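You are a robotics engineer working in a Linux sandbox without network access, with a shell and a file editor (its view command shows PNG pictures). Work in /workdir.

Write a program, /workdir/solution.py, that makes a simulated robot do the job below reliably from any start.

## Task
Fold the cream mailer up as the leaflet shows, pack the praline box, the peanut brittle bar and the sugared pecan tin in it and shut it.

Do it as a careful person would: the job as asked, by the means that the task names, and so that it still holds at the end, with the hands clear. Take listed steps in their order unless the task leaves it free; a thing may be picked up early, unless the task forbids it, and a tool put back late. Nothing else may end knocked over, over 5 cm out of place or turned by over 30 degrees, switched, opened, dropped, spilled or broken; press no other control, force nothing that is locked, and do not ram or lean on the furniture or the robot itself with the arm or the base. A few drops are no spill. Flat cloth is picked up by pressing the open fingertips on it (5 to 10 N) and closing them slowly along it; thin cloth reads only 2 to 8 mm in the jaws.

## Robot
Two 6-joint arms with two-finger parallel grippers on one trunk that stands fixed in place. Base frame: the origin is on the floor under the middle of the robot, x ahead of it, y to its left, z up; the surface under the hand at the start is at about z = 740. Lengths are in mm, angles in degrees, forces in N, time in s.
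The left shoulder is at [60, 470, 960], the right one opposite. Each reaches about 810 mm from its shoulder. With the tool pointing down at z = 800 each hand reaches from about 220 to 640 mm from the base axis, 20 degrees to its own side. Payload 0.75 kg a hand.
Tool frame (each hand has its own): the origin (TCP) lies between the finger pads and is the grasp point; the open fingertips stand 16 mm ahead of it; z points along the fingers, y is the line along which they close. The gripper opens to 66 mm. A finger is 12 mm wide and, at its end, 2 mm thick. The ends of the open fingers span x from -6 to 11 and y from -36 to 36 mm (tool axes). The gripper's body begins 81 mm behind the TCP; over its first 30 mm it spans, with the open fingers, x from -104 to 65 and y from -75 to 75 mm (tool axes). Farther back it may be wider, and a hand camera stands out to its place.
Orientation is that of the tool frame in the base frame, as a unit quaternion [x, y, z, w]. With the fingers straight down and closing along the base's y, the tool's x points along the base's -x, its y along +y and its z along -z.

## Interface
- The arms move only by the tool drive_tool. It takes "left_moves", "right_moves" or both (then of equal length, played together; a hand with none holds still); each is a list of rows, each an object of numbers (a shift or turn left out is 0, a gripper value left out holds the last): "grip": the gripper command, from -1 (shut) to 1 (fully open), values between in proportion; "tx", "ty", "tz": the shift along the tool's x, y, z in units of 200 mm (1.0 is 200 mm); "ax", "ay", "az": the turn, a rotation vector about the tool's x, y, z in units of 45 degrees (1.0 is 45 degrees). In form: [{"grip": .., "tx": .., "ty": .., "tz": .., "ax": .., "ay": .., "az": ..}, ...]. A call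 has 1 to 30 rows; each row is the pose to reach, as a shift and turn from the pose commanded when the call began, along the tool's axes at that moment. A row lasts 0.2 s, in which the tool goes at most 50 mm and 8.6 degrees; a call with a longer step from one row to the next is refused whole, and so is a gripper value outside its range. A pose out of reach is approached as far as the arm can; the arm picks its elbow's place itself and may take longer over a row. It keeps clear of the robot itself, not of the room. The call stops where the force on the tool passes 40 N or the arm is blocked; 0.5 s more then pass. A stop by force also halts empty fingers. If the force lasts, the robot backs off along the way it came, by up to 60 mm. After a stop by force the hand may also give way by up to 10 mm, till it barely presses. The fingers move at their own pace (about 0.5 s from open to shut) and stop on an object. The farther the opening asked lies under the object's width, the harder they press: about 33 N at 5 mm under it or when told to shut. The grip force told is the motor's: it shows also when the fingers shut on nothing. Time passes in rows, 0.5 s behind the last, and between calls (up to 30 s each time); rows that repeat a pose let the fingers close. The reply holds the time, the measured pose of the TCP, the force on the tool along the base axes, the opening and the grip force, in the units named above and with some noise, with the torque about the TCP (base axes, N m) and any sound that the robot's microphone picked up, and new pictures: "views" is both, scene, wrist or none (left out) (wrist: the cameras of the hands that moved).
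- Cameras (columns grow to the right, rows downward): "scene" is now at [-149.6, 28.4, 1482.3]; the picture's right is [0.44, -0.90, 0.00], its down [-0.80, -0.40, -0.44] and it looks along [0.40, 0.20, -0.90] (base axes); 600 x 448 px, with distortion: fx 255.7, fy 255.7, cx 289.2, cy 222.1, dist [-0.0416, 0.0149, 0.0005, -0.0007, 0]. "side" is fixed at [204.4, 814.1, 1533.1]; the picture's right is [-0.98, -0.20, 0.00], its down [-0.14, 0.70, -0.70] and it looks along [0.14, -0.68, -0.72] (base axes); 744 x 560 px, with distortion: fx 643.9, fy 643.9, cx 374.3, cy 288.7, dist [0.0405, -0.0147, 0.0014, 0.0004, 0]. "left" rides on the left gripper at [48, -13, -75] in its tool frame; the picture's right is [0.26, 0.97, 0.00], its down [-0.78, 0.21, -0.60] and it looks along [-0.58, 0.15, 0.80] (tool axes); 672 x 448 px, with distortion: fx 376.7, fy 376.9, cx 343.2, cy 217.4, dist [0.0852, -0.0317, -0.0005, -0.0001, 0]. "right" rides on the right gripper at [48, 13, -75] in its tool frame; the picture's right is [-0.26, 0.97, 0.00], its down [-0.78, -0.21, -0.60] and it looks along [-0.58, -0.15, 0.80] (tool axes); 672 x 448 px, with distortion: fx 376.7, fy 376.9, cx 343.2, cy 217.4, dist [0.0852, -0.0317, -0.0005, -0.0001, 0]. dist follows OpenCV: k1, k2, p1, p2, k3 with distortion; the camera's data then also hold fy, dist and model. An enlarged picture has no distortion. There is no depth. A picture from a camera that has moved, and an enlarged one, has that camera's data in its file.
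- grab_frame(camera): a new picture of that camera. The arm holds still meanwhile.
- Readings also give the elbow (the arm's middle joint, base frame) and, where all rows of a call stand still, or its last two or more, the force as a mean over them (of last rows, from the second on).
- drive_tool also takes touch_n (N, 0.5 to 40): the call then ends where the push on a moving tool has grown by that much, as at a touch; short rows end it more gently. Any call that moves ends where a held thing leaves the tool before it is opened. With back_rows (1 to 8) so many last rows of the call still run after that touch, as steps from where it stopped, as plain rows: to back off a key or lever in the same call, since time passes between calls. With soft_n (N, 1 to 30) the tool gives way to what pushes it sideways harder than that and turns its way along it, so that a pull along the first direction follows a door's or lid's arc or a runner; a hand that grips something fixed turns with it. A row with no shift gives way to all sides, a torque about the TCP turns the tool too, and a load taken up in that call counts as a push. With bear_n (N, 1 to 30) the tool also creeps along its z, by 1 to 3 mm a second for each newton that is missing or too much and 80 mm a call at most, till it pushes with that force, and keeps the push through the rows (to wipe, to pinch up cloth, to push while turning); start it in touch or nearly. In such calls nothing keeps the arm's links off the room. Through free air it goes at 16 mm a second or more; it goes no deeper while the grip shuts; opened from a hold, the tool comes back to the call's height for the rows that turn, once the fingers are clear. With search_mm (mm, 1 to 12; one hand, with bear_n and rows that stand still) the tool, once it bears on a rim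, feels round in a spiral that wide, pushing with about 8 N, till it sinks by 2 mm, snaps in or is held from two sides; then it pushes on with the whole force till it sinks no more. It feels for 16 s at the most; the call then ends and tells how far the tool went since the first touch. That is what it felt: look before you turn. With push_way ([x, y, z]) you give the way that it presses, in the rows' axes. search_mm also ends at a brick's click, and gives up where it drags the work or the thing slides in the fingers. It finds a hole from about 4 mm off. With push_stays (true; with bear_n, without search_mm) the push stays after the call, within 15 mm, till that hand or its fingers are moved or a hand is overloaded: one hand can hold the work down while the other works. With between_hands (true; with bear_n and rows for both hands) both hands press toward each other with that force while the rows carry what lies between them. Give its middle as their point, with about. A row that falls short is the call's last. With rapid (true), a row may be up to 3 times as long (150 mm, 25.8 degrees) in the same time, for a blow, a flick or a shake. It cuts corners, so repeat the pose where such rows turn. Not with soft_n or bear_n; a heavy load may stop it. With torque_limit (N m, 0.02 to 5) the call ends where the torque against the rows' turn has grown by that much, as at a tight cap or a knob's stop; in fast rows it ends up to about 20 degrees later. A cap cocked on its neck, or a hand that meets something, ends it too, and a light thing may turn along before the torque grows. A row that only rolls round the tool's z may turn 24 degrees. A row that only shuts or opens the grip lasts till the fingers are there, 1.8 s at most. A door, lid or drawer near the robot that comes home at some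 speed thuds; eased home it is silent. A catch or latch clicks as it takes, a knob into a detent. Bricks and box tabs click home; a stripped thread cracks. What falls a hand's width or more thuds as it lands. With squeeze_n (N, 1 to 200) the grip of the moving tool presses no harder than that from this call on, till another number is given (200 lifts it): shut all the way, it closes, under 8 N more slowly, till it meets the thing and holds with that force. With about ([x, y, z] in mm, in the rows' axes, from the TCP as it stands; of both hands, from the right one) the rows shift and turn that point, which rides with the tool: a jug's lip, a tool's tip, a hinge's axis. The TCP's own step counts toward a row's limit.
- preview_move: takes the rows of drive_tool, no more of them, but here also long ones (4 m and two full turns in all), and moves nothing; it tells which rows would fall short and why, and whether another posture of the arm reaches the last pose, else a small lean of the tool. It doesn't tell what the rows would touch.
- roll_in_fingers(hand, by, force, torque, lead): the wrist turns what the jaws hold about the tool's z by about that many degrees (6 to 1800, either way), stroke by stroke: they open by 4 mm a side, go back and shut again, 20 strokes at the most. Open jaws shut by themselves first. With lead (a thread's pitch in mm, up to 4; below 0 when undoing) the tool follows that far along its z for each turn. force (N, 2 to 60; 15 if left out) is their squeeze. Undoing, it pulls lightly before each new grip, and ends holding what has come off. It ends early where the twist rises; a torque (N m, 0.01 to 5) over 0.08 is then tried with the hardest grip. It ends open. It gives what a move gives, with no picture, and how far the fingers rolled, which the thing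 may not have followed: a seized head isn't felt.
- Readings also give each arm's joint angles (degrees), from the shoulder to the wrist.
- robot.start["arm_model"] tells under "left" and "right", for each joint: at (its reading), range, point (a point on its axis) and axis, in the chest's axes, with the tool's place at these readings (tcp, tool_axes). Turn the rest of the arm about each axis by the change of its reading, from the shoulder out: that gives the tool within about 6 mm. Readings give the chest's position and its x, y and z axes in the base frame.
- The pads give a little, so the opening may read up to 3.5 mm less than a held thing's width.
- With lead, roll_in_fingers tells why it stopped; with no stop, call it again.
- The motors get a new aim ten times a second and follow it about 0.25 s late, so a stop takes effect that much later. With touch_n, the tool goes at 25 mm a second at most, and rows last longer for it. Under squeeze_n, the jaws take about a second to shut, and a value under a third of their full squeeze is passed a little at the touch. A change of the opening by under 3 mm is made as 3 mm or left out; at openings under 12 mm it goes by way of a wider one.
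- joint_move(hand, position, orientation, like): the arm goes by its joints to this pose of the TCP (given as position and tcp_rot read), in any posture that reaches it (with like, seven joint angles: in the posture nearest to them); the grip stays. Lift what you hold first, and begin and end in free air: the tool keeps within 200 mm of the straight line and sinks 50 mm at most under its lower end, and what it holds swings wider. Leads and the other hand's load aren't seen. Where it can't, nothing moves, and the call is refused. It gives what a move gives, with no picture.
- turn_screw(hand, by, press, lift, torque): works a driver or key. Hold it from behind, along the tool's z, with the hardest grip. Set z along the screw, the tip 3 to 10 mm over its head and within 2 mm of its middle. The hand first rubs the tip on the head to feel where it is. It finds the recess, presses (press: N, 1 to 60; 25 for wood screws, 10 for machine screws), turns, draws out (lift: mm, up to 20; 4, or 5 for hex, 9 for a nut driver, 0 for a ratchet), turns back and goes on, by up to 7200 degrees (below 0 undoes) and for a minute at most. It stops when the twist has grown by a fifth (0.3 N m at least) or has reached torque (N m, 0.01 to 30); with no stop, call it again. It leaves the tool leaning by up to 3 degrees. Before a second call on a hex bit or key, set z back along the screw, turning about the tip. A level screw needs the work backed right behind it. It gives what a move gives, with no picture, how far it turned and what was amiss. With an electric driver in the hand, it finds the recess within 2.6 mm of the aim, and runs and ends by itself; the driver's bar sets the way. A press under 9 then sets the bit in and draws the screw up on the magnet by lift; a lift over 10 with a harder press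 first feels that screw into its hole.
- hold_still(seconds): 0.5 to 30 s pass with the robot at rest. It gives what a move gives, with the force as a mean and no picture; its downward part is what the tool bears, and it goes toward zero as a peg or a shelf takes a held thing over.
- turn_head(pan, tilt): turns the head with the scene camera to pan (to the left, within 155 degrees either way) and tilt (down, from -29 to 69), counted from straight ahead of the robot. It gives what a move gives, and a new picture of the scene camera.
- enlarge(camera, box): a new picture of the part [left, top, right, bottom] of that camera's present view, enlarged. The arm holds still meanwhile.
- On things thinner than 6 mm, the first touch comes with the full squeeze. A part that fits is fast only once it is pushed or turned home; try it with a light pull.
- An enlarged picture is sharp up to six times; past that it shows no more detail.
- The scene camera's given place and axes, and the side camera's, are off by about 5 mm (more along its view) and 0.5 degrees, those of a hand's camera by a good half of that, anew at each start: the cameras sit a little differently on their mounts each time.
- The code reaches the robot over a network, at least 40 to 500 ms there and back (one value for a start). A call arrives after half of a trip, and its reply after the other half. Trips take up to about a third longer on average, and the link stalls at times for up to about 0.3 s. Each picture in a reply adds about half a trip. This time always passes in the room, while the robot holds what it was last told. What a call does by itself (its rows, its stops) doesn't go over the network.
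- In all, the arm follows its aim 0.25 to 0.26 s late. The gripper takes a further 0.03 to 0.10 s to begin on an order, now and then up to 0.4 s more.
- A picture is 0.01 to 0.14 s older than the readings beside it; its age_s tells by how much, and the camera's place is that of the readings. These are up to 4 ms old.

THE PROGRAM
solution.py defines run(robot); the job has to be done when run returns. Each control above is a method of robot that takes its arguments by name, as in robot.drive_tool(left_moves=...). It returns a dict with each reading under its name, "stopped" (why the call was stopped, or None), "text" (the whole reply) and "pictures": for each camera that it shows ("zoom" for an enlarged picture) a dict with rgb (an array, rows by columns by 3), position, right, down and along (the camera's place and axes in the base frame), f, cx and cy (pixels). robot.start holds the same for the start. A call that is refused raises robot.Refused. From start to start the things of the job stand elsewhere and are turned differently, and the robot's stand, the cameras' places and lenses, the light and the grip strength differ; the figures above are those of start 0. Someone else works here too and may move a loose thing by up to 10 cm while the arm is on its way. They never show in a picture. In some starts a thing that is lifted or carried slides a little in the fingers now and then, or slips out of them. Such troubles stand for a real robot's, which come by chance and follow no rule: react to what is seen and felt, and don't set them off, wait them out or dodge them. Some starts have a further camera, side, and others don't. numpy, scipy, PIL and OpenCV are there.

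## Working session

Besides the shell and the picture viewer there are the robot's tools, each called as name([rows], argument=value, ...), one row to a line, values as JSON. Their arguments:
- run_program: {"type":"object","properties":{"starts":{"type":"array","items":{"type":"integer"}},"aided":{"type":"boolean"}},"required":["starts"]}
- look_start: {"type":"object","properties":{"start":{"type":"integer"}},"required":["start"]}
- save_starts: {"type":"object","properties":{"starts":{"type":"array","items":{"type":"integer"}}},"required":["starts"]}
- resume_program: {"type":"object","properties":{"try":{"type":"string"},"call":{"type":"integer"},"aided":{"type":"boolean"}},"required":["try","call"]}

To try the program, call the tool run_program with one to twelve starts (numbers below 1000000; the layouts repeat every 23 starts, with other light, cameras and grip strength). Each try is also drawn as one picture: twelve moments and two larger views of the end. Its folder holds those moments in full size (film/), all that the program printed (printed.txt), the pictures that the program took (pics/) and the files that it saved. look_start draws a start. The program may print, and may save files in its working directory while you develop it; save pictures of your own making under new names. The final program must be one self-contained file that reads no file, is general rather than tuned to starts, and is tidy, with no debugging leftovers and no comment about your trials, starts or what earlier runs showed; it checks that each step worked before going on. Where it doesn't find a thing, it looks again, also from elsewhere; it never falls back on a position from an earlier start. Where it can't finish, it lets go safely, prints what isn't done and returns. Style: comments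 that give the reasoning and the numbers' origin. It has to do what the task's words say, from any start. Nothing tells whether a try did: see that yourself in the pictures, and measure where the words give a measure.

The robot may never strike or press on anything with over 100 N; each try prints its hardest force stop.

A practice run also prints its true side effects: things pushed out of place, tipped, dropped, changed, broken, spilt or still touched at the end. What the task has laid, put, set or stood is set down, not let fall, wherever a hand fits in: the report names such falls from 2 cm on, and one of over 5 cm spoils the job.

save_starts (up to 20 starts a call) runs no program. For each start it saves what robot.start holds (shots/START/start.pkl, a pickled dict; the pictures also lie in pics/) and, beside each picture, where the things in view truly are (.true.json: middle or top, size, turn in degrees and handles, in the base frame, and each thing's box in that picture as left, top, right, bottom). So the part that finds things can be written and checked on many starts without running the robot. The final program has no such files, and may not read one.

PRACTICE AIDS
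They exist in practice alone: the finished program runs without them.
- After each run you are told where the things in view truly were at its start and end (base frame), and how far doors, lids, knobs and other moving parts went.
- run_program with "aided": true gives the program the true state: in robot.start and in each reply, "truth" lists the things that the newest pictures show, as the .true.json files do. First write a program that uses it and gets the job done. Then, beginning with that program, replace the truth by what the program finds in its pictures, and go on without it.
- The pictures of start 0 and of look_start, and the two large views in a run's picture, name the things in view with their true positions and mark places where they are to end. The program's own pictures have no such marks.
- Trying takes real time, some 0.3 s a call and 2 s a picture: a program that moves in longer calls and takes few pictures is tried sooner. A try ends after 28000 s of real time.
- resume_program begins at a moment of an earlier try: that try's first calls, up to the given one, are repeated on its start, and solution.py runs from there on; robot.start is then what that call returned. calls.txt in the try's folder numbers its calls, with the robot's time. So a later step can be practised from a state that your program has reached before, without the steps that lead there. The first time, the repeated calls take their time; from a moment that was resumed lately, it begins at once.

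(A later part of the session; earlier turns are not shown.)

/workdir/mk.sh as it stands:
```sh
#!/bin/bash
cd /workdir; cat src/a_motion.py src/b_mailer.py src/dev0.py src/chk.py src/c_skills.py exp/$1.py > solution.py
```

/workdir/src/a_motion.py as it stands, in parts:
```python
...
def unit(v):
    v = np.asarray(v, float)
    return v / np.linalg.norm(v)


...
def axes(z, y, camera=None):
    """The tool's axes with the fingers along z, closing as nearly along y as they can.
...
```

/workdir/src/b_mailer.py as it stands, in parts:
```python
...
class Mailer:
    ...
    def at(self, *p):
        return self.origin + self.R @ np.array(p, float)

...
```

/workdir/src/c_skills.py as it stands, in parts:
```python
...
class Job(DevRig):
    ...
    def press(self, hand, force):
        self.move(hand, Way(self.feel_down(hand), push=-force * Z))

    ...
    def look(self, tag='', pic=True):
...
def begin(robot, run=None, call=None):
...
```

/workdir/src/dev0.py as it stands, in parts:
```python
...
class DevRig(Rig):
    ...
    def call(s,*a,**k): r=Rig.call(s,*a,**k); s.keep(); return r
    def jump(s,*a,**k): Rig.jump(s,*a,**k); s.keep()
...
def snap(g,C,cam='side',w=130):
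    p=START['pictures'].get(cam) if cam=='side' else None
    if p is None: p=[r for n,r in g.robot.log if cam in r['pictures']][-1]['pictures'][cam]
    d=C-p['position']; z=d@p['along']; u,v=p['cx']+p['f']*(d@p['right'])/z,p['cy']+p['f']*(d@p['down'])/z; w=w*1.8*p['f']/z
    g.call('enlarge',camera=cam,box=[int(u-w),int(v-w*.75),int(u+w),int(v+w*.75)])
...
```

resume_program(try="051_start4", call=416, aided=true)

```text
start 4: the program ran to its end; ended at 525 s after 26 calls; force stops 0; side effects: none; picture: runs/052_start4/film.png
truly, at the start (base frame, mm): cream mailer middle [353.0, -24.0, 741.0], turned -94.0 degrees; praline box middle [559.0, 249.0, 748.0], turned 8.0 degrees; cream mailer inside top [357.0, -25.0, 743.0], turned -94.0 degrees; peanut brittle bar middle [391.0, -324.0, 748.0], turned 33.0 degrees; sugared pecan tin middle [629.0, -235.0, 748.0], turned 49.0 degrees; cream mailer right outer wall middle [345.0, -149.0, 741.0], turned to -0.0 degrees (shut 90.0, open 0.0); cream mailer right wall top middle [343.0, -184.0, 741.0], turned to -0.0 degrees (shut 90.0, open 0.0); cream mailer right front ear middle [273.0, -128.0, 741.0], turned to -0.0 degrees (shut 90.0, open 0.0); cream mailer right inner wall middle [341.0, -218.0, 741.0], turned to -0.0 degrees (shut 90.0, open 0.0); cream mailer right back ear middle [420.0, -138.0, 741.0], turned to 0.0 degrees (shut 90.0, open 0.0); cream mailer left front ear middle [287.0, 89.0, 741.0], turned to -0.0 degrees (shut 90.0, open 0.0); cream mailer front wall middle [278.0, -20.0, 741.0], turned to -0.0 degrees (shut 90.0, open 0.0); cream mailer left outer wall middle [361.0, 100.0, 741.0], turned to -0.0 degrees (shut 90.0, open 0.0); cream mailer left wall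 top middle [363.0, 135.0, 741.0], turned to -0.0 degrees (shut 90.0, open 0.0); cream mailer back wall middle [429.0, -29.0, 741.0], turned to -0.0 degrees (shut 90.0, open 0.0); cream mailer left inner wall middle [366.0, 169.0, 741.0], turned to -0.0 degrees (shut 90.0, open 0.0)
truly, at the end (base frame, mm): cream mailer middle [373.0, -2.0, 741.0], turned -93.0 degrees; praline box middle [559.0, 249.0, 748.0], turned 8.0 degrees; cream mailer inside top [377.0, -2.0, 743.0], turned -93.0 degrees; peanut brittle bar middle [391.0, -324.0, 748.0], turned 33.0 degrees; sugared pecan tin middle [629.0, -235.0, 748.0], turned 49.0 degrees; cream mailer left wall top middle [378.0, 88.0, 805.0], turned to 81.3 degrees (shut 90.0, open 0.0); cream mailer left lid wing middle [452.0, 99.0, 842.0], turned to 0.0 degrees (shut 90.0, open 0.0); cream mailer right wall top middle [369.0, -92.0, 804.0], turned to 94.6 degrees (shut 90.0, open 0.0); cream mailer left outer wall middle [378.0, 91.0, 773.0], turned to 89.6 degrees (shut 90.0, open 0.0); cream mailer left front ear middle [353.0, 89.0, 772.0], turned to 89.3 degrees (shut 90.0, open 0.0); cream mailer left inner wall middle [378.0, 84.0, 775.0], turned to 97.9 degrees (shut 90.0, open 0.0); cream mailer right outer wall middle [369.0, -95.0, 773.0], turned to 89.6 degrees (shut 90.0, open 0.0); cream mailer left back ear middle [412.0, 86.0, 776.0], turned to 89.2 degrees (shut 90.0, open 0.0); cream mailer right inner wall middle [369.0, -88.0, 773.0], turned to 84.7 degrees (shut 90.0, open 0.0); cream mailer right lid wing middle [442.0, -110.0, 842.0], turned to 0.1 degrees (shut 90.0, open 0.0); cream mailer right back ear middle [403.0, -94.0, 776.0], turned to 89.2 degrees (shut 90.0, open 0.0)
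truly, parts that move: cream mailer right outer wall turns from 90 (shut) to 0 (open) degrees: -0 at the start, -0 to 89.6 on the way, 89.6 at the end; cream mailer right wall top turns from 90 (shut) to 0 (open) degrees: -0 at the start, -0 to 94.7 on the way, 94.6 at the end; cream mailer right front ear turns from 90 (shut) to 0 (open) degrees: -0 at the start, -0 to 89.3 on the way, 89.3 at the end; cream mailer right inner wall turns from 90 (shut) to 0 (open) degrees: -0 at the start, -0 to 84.7 on the way, 84.7 at the end; cream mailer right back ear turns from 90 (shut) to 0 (open) degrees: 0 at the start, 0 to 89.2 on the way, 89.2 at the end; cream mailer left front ear turns from 90 (shut) to 0 (open) degrees: -0 at the start, -0 to 90 on the way, 89.3 at the end; cream mailer front wall turns from 90 (shut) to 0 (open) degrees: -0 at the start, -0 to 89.6 on the way, 89.2 at the end; cream mailer left outer wall turns from 90 (shut) to 0 (open) degrees: -0 at the start, -0 to 90.4 on the way, 89.6 at the end
  #419 270 t501 [374.8  -4.1] -93.6  f=89 b=73 lo=90 lT=71 li=110 lfe=89 lbe=89 ro=90 rT=95 ri=85 rfe~89 rbe=89
  #419  l [-89.2 -18.1  24.1] err [ 1.8 -0.1  3.4] F [7. 3. 1.] w 10.4
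  #421 squeezed t503 [374.2  -2.9] -93.4  f=89 b=73 lo=90 lT=77 li=103 lfe=89 lbe=89 ro=90 rT=95 ri=85 rfe~89 rbe=89
  #421  l [-90.7 -19.2  23.6] err [-1.4 -1.1 -0.6] F [ 0. -1.  0.] w 8.1
  #423 down 18 t505 [373.8  -2.5] -93.0  f=89 b=73 lo=90 lT=78 li=102 lfe=89 lbe=89 ro=90 rT=95 ri=85 rfe~89 rbe=89
  #423  l [-91.4 -19.7  23. ] err [-0.8 -0.6 -0.5] F [ 9.  5. 11.] w 8.9
14.8
  #425 down 26 t507 [373.8  -2.4] -93.0  f=89 b=73 lo=90 lT=80 li=101 lfe=89 lbe=89 ro=90 rT=95 ri=85 rfe~89 rbe=89
  #425  l [-91.7 -19.8  22.9] err [-1.  -0.6 -0.7] F [ 8.  4. 15.] w 8.9
13.2
    427 heard: click
  #427 down 32 t509 [373.8  -2.4] -93.0  f=89 b=73 lo=90 lT=81 li=100 lfe=89 lbe=89 ro=90 rT=95 ri=85 rfe~89 rbe=89
  #427  l [-91.8 -19.7  22.7] err [-1.1 -0.5 -0.9] F [12.  8. 22.] w 8.9
16.9
  #432 open t512 [373.3  -2. ] -92.8  f=89 b=73 lo=90 lT=81 li=98 lfe=89 lbe=89 ro=90 rT=95 ri=85 rfe~89 rbe=89
  #441 done t525 [373.3  -2. ] -92.8  f~89 b~73 lo=90 lT=81 li=98 lfe=89 lbe=89 ro=90 rT=95 ri=85 rfe~89 rbe=89
```

```bash
cd /workdir
cat > exp/e23.py <<'E'
def run(robot):
    g=begin(robot,52,441)
    g.look(); b=g.box
    g.jump('left',[330,350,950],axes(-Z,Y)); g.jump('right',[330,-350,950],axes(-Z,Y))
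    g.call('grab_frame',camera='scene'); snap(g,b.at(0,30,90),'scene',w=100); snap(g,b.at(0,30,90),w=85)
    for p,z,cam in (([150,-90,130],[-.6,.8,-.1],Z),([190,130,150],[-1,-.1,-.2],Y),([120,-150,70],[-.7,.6,-.3],Z)):
        z=unit(z); R=b.R@axes(z,np.cross(z,cam),cam)
        try: g.jump('right',b.at(*p),R); g.call('grab_frame',camera='right')
        except Exception as e: print(e)
E
./mk.sh e23; python3 dry.py 2>&1 | tail -4
```

```text
dry ok
```

resume_program(try="052_start4", call=441, aided=true)

```text
start 4: the program ran to its end; ended at 533 s after 10 calls; force stops 0; side effects: none; picture: runs/053_start4/film.png
truly, at the start (base frame, mm): cream mailer middle [353.0, -24.0, 741.0], turned -94.0 degrees; praline box middle [559.0, 249.0, 748.0], turned 8.0 degrees; cream mailer inside top [357.0, -25.0, 743.0], turned -94.0 degrees; peanut brittle bar middle [391.0, -324.0, 748.0], turned 33.0 degrees; sugared pecan tin middle [629.0, -235.0, 748.0], turned 49.0 degrees; cream mailer right outer wall middle [345.0, -149.0, 741.0], turned to -0.0 degrees (shut 90.0, open 0.0); cream mailer right wall top middle [343.0, -184.0, 741.0], turned to -0.0 degrees (shut 90.0, open 0.0); cream mailer right front ear middle [273.0, -128.0, 741.0], turned to -0.0 degrees (shut 90.0, open 0.0); cream mailer right inner wall middle [341.0, -218.0, 741.0], turned to -0.0 degrees (shut 90.0, open 0.0); cream mailer right back ear middle [420.0, -138.0, 741.0], turned to 0.0 degrees (shut 90.0, open 0.0); cream mailer left front ear middle [287.0, 89.0, 741.0], turned to -0.0 degrees (shut 90.0, open 0.0); cream mailer front wall middle [278.0, -20.0, 741.0], turned to -0.0 degrees (shut 90.0, open 0.0); cream mailer left outer wall middle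 [361.0, 100.0, 741.0], turned to -0.0 degrees (shut 90.0, open 0.0); cream mailer left wall top middle [363.0, 135.0, 741.0], turned to -0.0 degrees (shut 90.0, open 0.0); cream mailer back wall middle [429.0, -29.0, 741.0], turned to -0.0 degrees (shut 90.0, open 0.0); cream mailer left inner wall middle [366.0, 169.0, 741.0], turned to -0.0 degrees (shut 90.0, open 0.0)
truly, at the end (base frame, mm): cream mailer middle [373.0, -2.0, 741.0], turned -93.0 degrees; praline box middle [559.0, 249.0, 748.0], turned 8.0 degrees; cream mailer inside top [377.0, -2.0, 743.0], turned -93.0 degrees; peanut brittle bar middle [391.0, -324.0, 748.0], turned 33.0 degrees; sugared pecan tin middle [629.0, -235.0, 748.0], turned 49.0 degrees; cream mailer right lid wing middle [442.0, -110.0, 842.0], turned to 0.1 degrees (shut 90.0, open 0.0); cream mailer right back ear middle [403.0, -94.0, 776.0], turned to 89.2 degrees (shut 90.0, open 0.0); cream mailer right wall top middle [369.0, -92.0, 804.0], turned to 94.6 degrees (shut 90.0, open 0.0); cream mailer right outer wall middle [369.0, -95.0, 773.0], turned to 89.6 degrees (shut 90.0, open 0.0); cream mailer tuck flap middle [467.0, -7.0, 910.0], turned to -0.0 degrees (shut 90.0, open 0.0); cream mailer right inner wall middle [369.0, -88.0, 773.0], turned to 84.7 degrees (shut 90.0, open 0.0); cream mailer lid middle [447.0, -6.0, 843.0], turned to 0.5 degrees (shut 90.0, open 0.0); cream mailer back wall middle [426.0, -5.0, 772.0], turned to 73.4 degrees (shut 90.0, open 0.0); cream mailer front wall middle [329.0, 0.0, 773.0], turned to 89.2 degrees (shut 90.0, open 0.0); cream mailer left lid wing middle [452.0, 99.0, 842.0], turned to 0.0 degrees (shut 90.0, open 0.0); cream mailer left wall top middle [378.0, 88.0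, 805.0], turned to 81.3 degrees (shut 90.0, open 0.0)
truly, parts that move: cream mailer right outer wall turns from 90 (shut) to 0 (open) degrees: -0 at the start, -0 to 89.6 on the way, 89.6 at the end; cream mailer right wall top turns from 90 (shut) to 0 (open) degrees: -0 at the start, -0 to 94.7 on the way, 94.6 at the end; cream mailer right front ear turns from 90 (shut) to 0 (open) degrees: -0 at the start, -0 to -0 on the way, -0 at the end; cream mailer right inner wall turns from 90 (shut) to 0 (open) degrees: -0 at the start, -0 to 84.7 on the way, 84.7 at the end; cream mailer right back ear turns from 90 (shut) to 0 (open) degrees: 0 at the start, 0 to 89.2 on the way, 89.2 at the end; cream mailer left front ear turns from 90 (shut) to 0 (open) degrees: -0 at the start, -0 to 89.3 on the way, 89.3 at the end; cream mailer front wall turns from 90 (shut) to 0 (open) degrees: -0 at the start, -0 to 89.5 on the way, 89.2 at the end; cream mailer left outer wall turns from 90 (shut) to 0 (open) degrees: -0 at the start, -0 to 89.9 on the way, 89.6 at the end
  #442  t525 [373.3  -2.1] -92.8  f=89 b~73 lo=90 lT=81 li=98 lfe~89 lbe=89 ro=90 rT=95 ri=85 rfe~89 rbe=89
it found no way there; nothing moved
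it found no way there; nothing moved
```

```bash
cd /workdir && ls && ls runs/053*/pics
```

```text
dry.py
exp
mk.sh
pics
runs
sheet.py
shots
solution.py
src
start0
tmp
498_scene.json
498_scene.png
499_scene.json
499_scene.png
502_scene.json
502_scene.png
503_zoom.json
503_zoom.png
504_zoom.json
504_zoom.png
507_right.json
507_right.png
```

```bash
cd /workdir && cat src/a_motion.py src/b_mailer.py
```

```text
import re

import cv2
import numpy as np
from scipy.ndimage import map_coordinates
from scipy.optimize import least_squares
from scipy.spatial.transform import Rotation

HANDS = ("left", "right")
# +1 for the right arm; also the side of the mailer (its x) that the hand works on.
SIDE = {"left": -1, "right": 1}
OTHER = {"left": "right", "right": "left"}
X, Y, Z = np.eye(3)


class Trouble(Exception):
    """A step did not work out."""


# ------------------------------------------------------------------ geometry

def unit(v):
    v = np.asarray(v, float)
    return v / np.linalg.norm(v)


def sin(a):
    return np.sin(np.radians(a))


def cos(a):
    return np.cos(np.radians(a))


def wrap(a, period=360):
    return (a + period / 2) % period - period / 2


def rot(v):
    return cv2.Rodrigues(np.radians(np.asarray(v, float)))[0]


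def rotvec(R):
    return Rotation.from_matrix(R).as_rotvec(degrees=True)


def rot_z(a):
    c, s = cos(a), sin(a)
    return np.array([[c, -s, 0], [s, c, 0], [0, 0, 1]])


def rot_y(a):
    c, s = cos(a), sin(a)
    return np.array([[c, 0, s], [0, 1, 0], [-s, 0, c]])


def axes(z, y, camera=None):
    """The tool's axes with the fingers along z, closing as nearly along y as they can.

    Of the two ways to do so, that with the hand camera toward `camera` is taken.
    """
    z = unit(z)
    y = unit(y - z * np.dot(y, z))
    if camera is not None and np.cross(y, z) @ camera < 0:
        y = -y
    return np.c_[np.cross(y, z), y, z]


# ------------------------------------------------------------------ the arms

TIP = np.array([2.5, 0.0, 15.0])        # middle of the fingertips' ends, from the TCP
UPPER_ARM = np.array([59.55, 0.0, 300.0])   # links as arm_model gives them
FOREARM = 300.0
HAND = TIP + [0, 0, 199.74]
JOINT_LOW = np.array([-170, -100, 22, -170, 8, -172])
JOINT_HIGH = np.array([170, 69.3, 172, 170, 123, 172])
# Degrees by which each joint gives way to 1 N m of push and of the arm's own weight,
# from readings against commands.
GIVE = np.array([0.38, 0.22, 0.25, 0.9, 0.45, 2.3])
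SAG = np.array([0.25, 0.15, 0.165, 0.9, 0.55, 0.5])


def shoulder(hand):
    return np.array([60.0, -470.0 * SIDE[hand], 960.0])


def chain(hand, q):
    """Fingertip point, tool axes, and a point on and the direction of each joint's axis."""
    m = SIDE[hand]
    waist = rot_z(m * q[0])
    fore = waist @ rot_y(q[1] + q[2])
    rolled = fore @ rot_z(m * q[3])
    R = rolled @ rot_y(q[4]) @ rot_z(m * q[5])
    root = shoulder(hand)
    elbow = root + waist @ rot_y(q[1]) @ UPPER_ARM
    wrist = elbow + FOREARM * fore[:, 2]
    points = np.array([root, root, elbow, wrist, wrist, wrist])
    ways = np.array([m * Z, waist[:, 1], waist[:, 1], m * fore[:, 2], rolled[:, 1], m * R[:, 2]])
    return wrist + R @ HAND, R, points, ways


def forward(hand, q):
    return chain(hand, q)[:2]


def inverse(hand, p, R):
    """Joint angles for a fingertip pose, elbow up and wrist bent forward."""
    m = SIDE[hand]
    w = p - R @ HAND - shoulder(hand)
    upper = np.linalg.norm(UPPER_ARM)
    crank = np.arctan2(UPPER_ARM[0], UPPER_ARM[2])
    bend = np.arccos(np.clip((w @ w - upper ** 2 - FOREARM ** 2) / (2 * upper * FOREARM), -1, 1))
    lean = (np.arctan2(np.hypot(w[0], w[1]), w[2])
            - np.arctan2(FOREARM * np.sin(bend), upper + FOREARM * np.cos(bend)))
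    yaw = np.arctan2(w[1], w[0])
    W = (rot_z(np.degrees(yaw)) @ rot_y(np.degrees(lean + bend))).T @ R
    return np.degrees([m * yaw, lean - crank, bend + crank, m * np.arctan2(W[1, 2], W[0, 2]),
                       np.arccos(np.clip(W[2, 2], -1, 1)), m * np.arctan2(W[2, 1], -W[2, 0])])


def joint_room(q):
    """Degrees left to the nearest joint limit (a stretched elbow is one); below 0 out of reach."""
    return min((q - JOINT_LOW).min(), (JOINT_HIGH - q).min())


def joint_loads(hand, q, push):
    """Torques (N m) of the arm's weight, and those needed to push with the fingertips."""
    p, R, points, ways = chain(hand, q)
    root, elbow, wrist = points[1:4]
    weight = np.zeros(6)
    # Masses (kg) and their places are fitted to the sag that the readings show.
    for joints, mass, at in ((2, 0.8, root + 0.62 * (elbow - root)),
                             (3, 0.9, elbow + 0.63 * (wrist - elbow)),
                             (6, 0.75, wrist + R @ [-15, 0, 70])):
        weight[:joints] += (np.cross(at - points, -9.81e-3 * mass * Z) * ways).sum(1)[:joints]
    return weight, (np.cross(p - points, push) * ways).sum(1) / 1000


class Way:
    """A point on a hand's way. What is left out stays as it was, but for push (N), which ends."""

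    def __init__(self, p=None, R=None, width=None, push=(0, 0, 0), step=None, loose=False):
        self.loose = loose
        self.p = None if p is None else np.array(p, float)
        self.R, self.width, self.step = R, width, step
        self.push = np.array(push, float)


class Arm:
    """Turns true fingertip poses into the commands that bring the soft arm there."""

    def __init__(self, hand, reading):
        self.hand = hand
        self.zero = np.zeros(6)             # true joint angles minus those read
        self.shift = np.zeros(3)            # what is then still missing to the true fingertips
        self.width = reading[hand + "_width"]
        self.restart(*self.read(reading))

    def read(self, reading):
        R = Rotation.from_quat(reading[self.hand + "_tcp_rot"]).as_matrix()
        return reading[self.hand + "_position"] + R @ TIP, R

    def true(self, reading):
        return self.pose(inverse(self.hand, *self.read(reading)))

    def pose(self, q):
        p, R = forward(self.hand, q + self.zero)
        return p + self.shift, R

    def joints(self, p, R, like=None, loose=False):
        """With `like`, the last joint stays on that posture's side of its stop, and short of it."""
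        q = inverse(self.hand, p - self.shift, R) - self.zero
        roll = wrap(q[5]) if like is None else like[5] + wrap(q[5] - like[5])
        q[5] = np.clip(roll, JOINT_LOW[5] + 0.5, JOINT_HIGH[5] - 0.5)
        if abs(q[5] - roll) > 12 and not loose:
            q[5] = roll
        return q

    def restart(self, p, R):
        self.sent = (p, R)
        self.q = inverse(self.hand, p, R)
        self.lead = np.zeros(6)
        self.push = np.zeros(3)

    @property
    def aim(self):
        return self.pose(self.q)

    def command(self, q, lead, push):
        """The pose to ask for: ahead by the sag, by the friction and by what the push needs."""
        weight, pushing = joint_loads(self.hand, q, push)
        friction = np.array([0.27, 0.25, 0.3, 0.1, 0.06, 0.3]) + [0, 0.06, 0.07, 0, 0, 0] * abs(weight)
        return forward(self.hand, q + GIVE * pushing - SAG * weight + friction * lead)

    def plan(self, ways, step):
        """One state for each row: joints, friction lead, push, opening and the pose to ask for."""
        (p, R), q, lead, push, width = self.aim, self.q, self.lead, self.push, self.width
        rows = []
        for way in ways:
            shift = np.zeros(3) if way.p is None else way.p - p
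            turn = np.zeros(3) if way.R is None else rotvec(R.T @ way.R)
            width = width if way.width is None else way.width
            n = int(max(np.linalg.norm(shift) / (way.step or step), np.linalg.norm(turn) / 5.5,
                        np.linalg.norm(way.push - push) / 6) - 1e-3) + 1
            times = np.arange(1, n + 1.0)
            if np.linalg.norm(shift) > 13 * n:
                # From speed the soft joints overshoot by millimetres and stick there: ease off.
                times = np.r_[times[:-1], n - 0.4, n - 0.12, n]
            for t in times / n:
                new = self.joints(p + t * shift, R @ rot(t * turn), q, way.loose)
                if joint_room(new) < min(0, joint_room(q)) or abs(new - q).max() > 45:
                    raise Trouble(f"the {self.hand} arm does not reach {np.round(p + t * shift)}, joints {np.round(new)}")
                now = push + t * (way.push - push)
                # A joint that turns back by 0.2 degrees is led through its friction band;
                # at rest against something the friction fades.
                resting = way.p is None and way.R is None and now.any()
                lead, q = np.clip(lead + (new - q) / 0.1, -1, 1) * (not resting), new
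                last, new = rows[-1][4] if rows else self.sent, self.command(q, lead, now)
                swing = rotvec(last[1].T @ new[1])
                parts = int(max(np.linalg.norm(new[0] - last[0]) / 45, np.linalg.norm(swing) / 8)) + 1
                for u in np.arange(1, parts + 1) / parts:      # keeps within a row's limits
                    rows.append((q, lead, now, width, (last[0] + u * (new[0] - last[0]), last[1] @ rot(u * swing))))
            p, R, push = p + shift, R @ rot(turn), way.push
        return rows

    def as_row(self, state):
        (p0, R0), (p, R) = self.sent, state[4]
        shift = R0.T @ (p - R @ TIP - p0 + R0 @ TIP) / 200
        values = [*shift, *rotvec(R0.T @ R) / 45, np.clip(state[3] / 33 - 1, -1, 1)]
        return dict(zip(("tx", "ty", "tz", "ax", "ay", "az", "grip"), map(float, values)))


class Rig:
    """Both arms and the newest reading."""

    def __init__(self, robot):
        self.robot = robot
        self.reading = robot.start
        self.arm = {hand: Arm(hand, robot.start) for hand in HANDS}

    def call(self, name, **arguments):
        # A reply that is only a picture has no readings; the last ones then stand.
        self.reading = {**self.reading, **getattr(self.robot, name)(**arguments)}
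        return self.reading

    def where(self, hand):
        return self.arm[hand].true(self.reading)

    def jump(self, hand, p, R, like=None):
        """By the joints, through free air. It also makes the commanded pose known again."""
        arm = self.arm[hand]
        q = arm.joints(np.asarray(p, float), R, like, True)
        lead = np.clip((q - inverse(hand, *arm.read(self.reading))) / 0.5, -1, 1)
        p, R = arm.command(q, lead, np.zeros(3))
        self.call("joint_move", hand=hand, position=(p - R @ TIP).tolist(),
                  orientation=Rotation.from_matrix(R).as_quat().tolist(),
                  like=np.insert(q, 2, 0).tolist())
        arm.q, arm.lead, arm.push, arm.sent = q, lead, np.zeros(3), (p, R)

    def move(self, hand, *ways, **options):
        return self.move_both({hand: ways}, **options)

    def move_both(self, ways, step=24, **options):
        plans = {hand: self.arm[hand].plan(way, step) for hand, way in ways.items()}
        count = max(map(len, plans.values()))
        first = 0
        while first < count:
            rows = {}
            for hand, plan in plans.items():
                arm = self.arm[hand]
                part = [plan[min(i, len(plan) - 1)] for i in range(first, min(count, first + 30))]
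                rows[hand + "_moves"] = [arm.as_row(state) for state in part]
                arm.q, arm.lead, arm.push, arm.width, arm.sent = part[-1]
            verdict = self.robot.preview_move(**rows)["text"]
            if "fall short" in verdict:
                raise Trouble(verdict)
            stop = self.call("drive_tool", **rows, **options)["stopped"]
            if not stop:
                first += 30
                continue
            for hand in plans:
                self.arm[hand].restart(*self.arm[hand].read(self.reading))
            # Card that yields between the fingers is reported as lost; the way then goes on.
            if "left the tool" not in stop:
                raise Trouble("the arm was stopped: " + stop)
            print('   slip', stop[:40])
            first += max(int(re.search(r"row (\d+)", stop)[1]) - 1, 0)
        return self.reading


# ------------------------------------------------------------------ the mailer
# Its frame: the middle of the floor panel's underside; x along the long side, y toward the
# lid, z up. All outlines are measured from pictures of the flat blank.

CARD = 3.0


def mirrored(half):
    return half + [(-x, y) for x, y in half[::-1]]


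def make_panels():
    """name: (parent, a point of the crease, its axis, outline when flat). Parents come first."""
    panels = {
        "floor": (None, (0, 0), X, mirrored([(93.3, -44), (93.3, 44)])),
        "front": ("floor", (0, -44), -X, mirrored(
            [(0, -95.6), (5.3, -97), (9.3, -101), (10.7, -106.3), (89.8, -106.3), (89.8, -44)])),
        "back": ("floor", (0, 44), X, mirrored([(89.8, 44), (89.8, 107.3)])),
        "lid": ("back", (0, 107.3), X, mirrored([(82.1, 107.3), (82.1, 191.8)])),
        "tuck": ("lid", (0, 191.8), X, mirrored(
            [(77, 191.8), (77, 226), (75.4, 234.6), (70.5, 242), (63, 246.8), (54.5, 248.4)])),
    }
    ear = [(89.8, 47), (124.5, 47), (128.3, 50.7), (128.3, 88.5), (104, 103.5), (89.8, 104.7)]
    sides = {
        "outer": ("floor", 93.3, [(93.3, -44), (97, -45.4), (156, -45.4), (156, 45.4), (97, 45.4), (93.3, 44)]),
        "top": ("outer", 156.4, [(156.4, -41), (163.1, -41), (163.1, 41), (156.4, 41)]),
        "inner": ("top", 163.1, [(163.1, -41), (222, -38), (222, 38), (163.1, 41)]),
        "front ear": ("front", 89.8, [(x, -y) for x, y in ear]),
        "back ear": ("back", 89.8, ear),
        "wing": ("lid", 82.1, [(82.1, 109.8), (91, 111), (100, 114.2), (109, 119.5), (118, 126.8),
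                               (126.5, 135.6), (135, 146), (135, 166.3), (82.1, 184.8)]),
    }
    for hand, side in SIDE.items():
        for name, (parent, x, outline) in sides.items():
            parent = f"{hand} {parent}" if parent in sides else parent
            panels[f"{hand} {name}"] = (parent, (side * x, 0), -side * Y, [(side * u, v) for u, v in outline])
    return {name: (parent, np.array([*point, CARD / 2]), axis, np.array(outline, float))
            for name, (parent, point, axis, outline) in panels.items()}


PANELS = make_panels()
CREASES = list(PANELS)[1:]


class Mailer:
    """Where the mailer stands and how far each crease is folded (0 flat, 90 square)."""

    def __init__(self, origin, R, angles=None):
        self.origin, self.R = np.array(origin, float), R
        self.angles = {**dict.fromkeys(CREASES, 0.0), **(angles or {})}

    def folded(self, angles):
        return Mailer(self.origin, self.R, {**self.angles, **angles})

    def at(self, *p):
        return self.origin + self.R @ np.array(p, float)

    def local(self, p):
        return (p - self.origin) @ self.R

    @property
    def yaw(self):
        return np.degrees(np.arctan2(self.R[1, 0], self.R[0, 0]))

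    def frames(self):
        """For each panel (R, t): a point p of the flat blank now lies at R p + t."""
        frames = {"floor": (self.R, self.origin)}
        for name in CREASES:
            parent, point, axis, _ = PANELS[name]
            R, t = frames[parent]
            turned = R @ rot(axis * self.angles[name])
            frames[name] = (turned, t + R @ point - turned @ point)
        return frames

    def on(self, name, *p):
        R, t = self.frames()[name]
        return R @ np.array(p, float) + t
```

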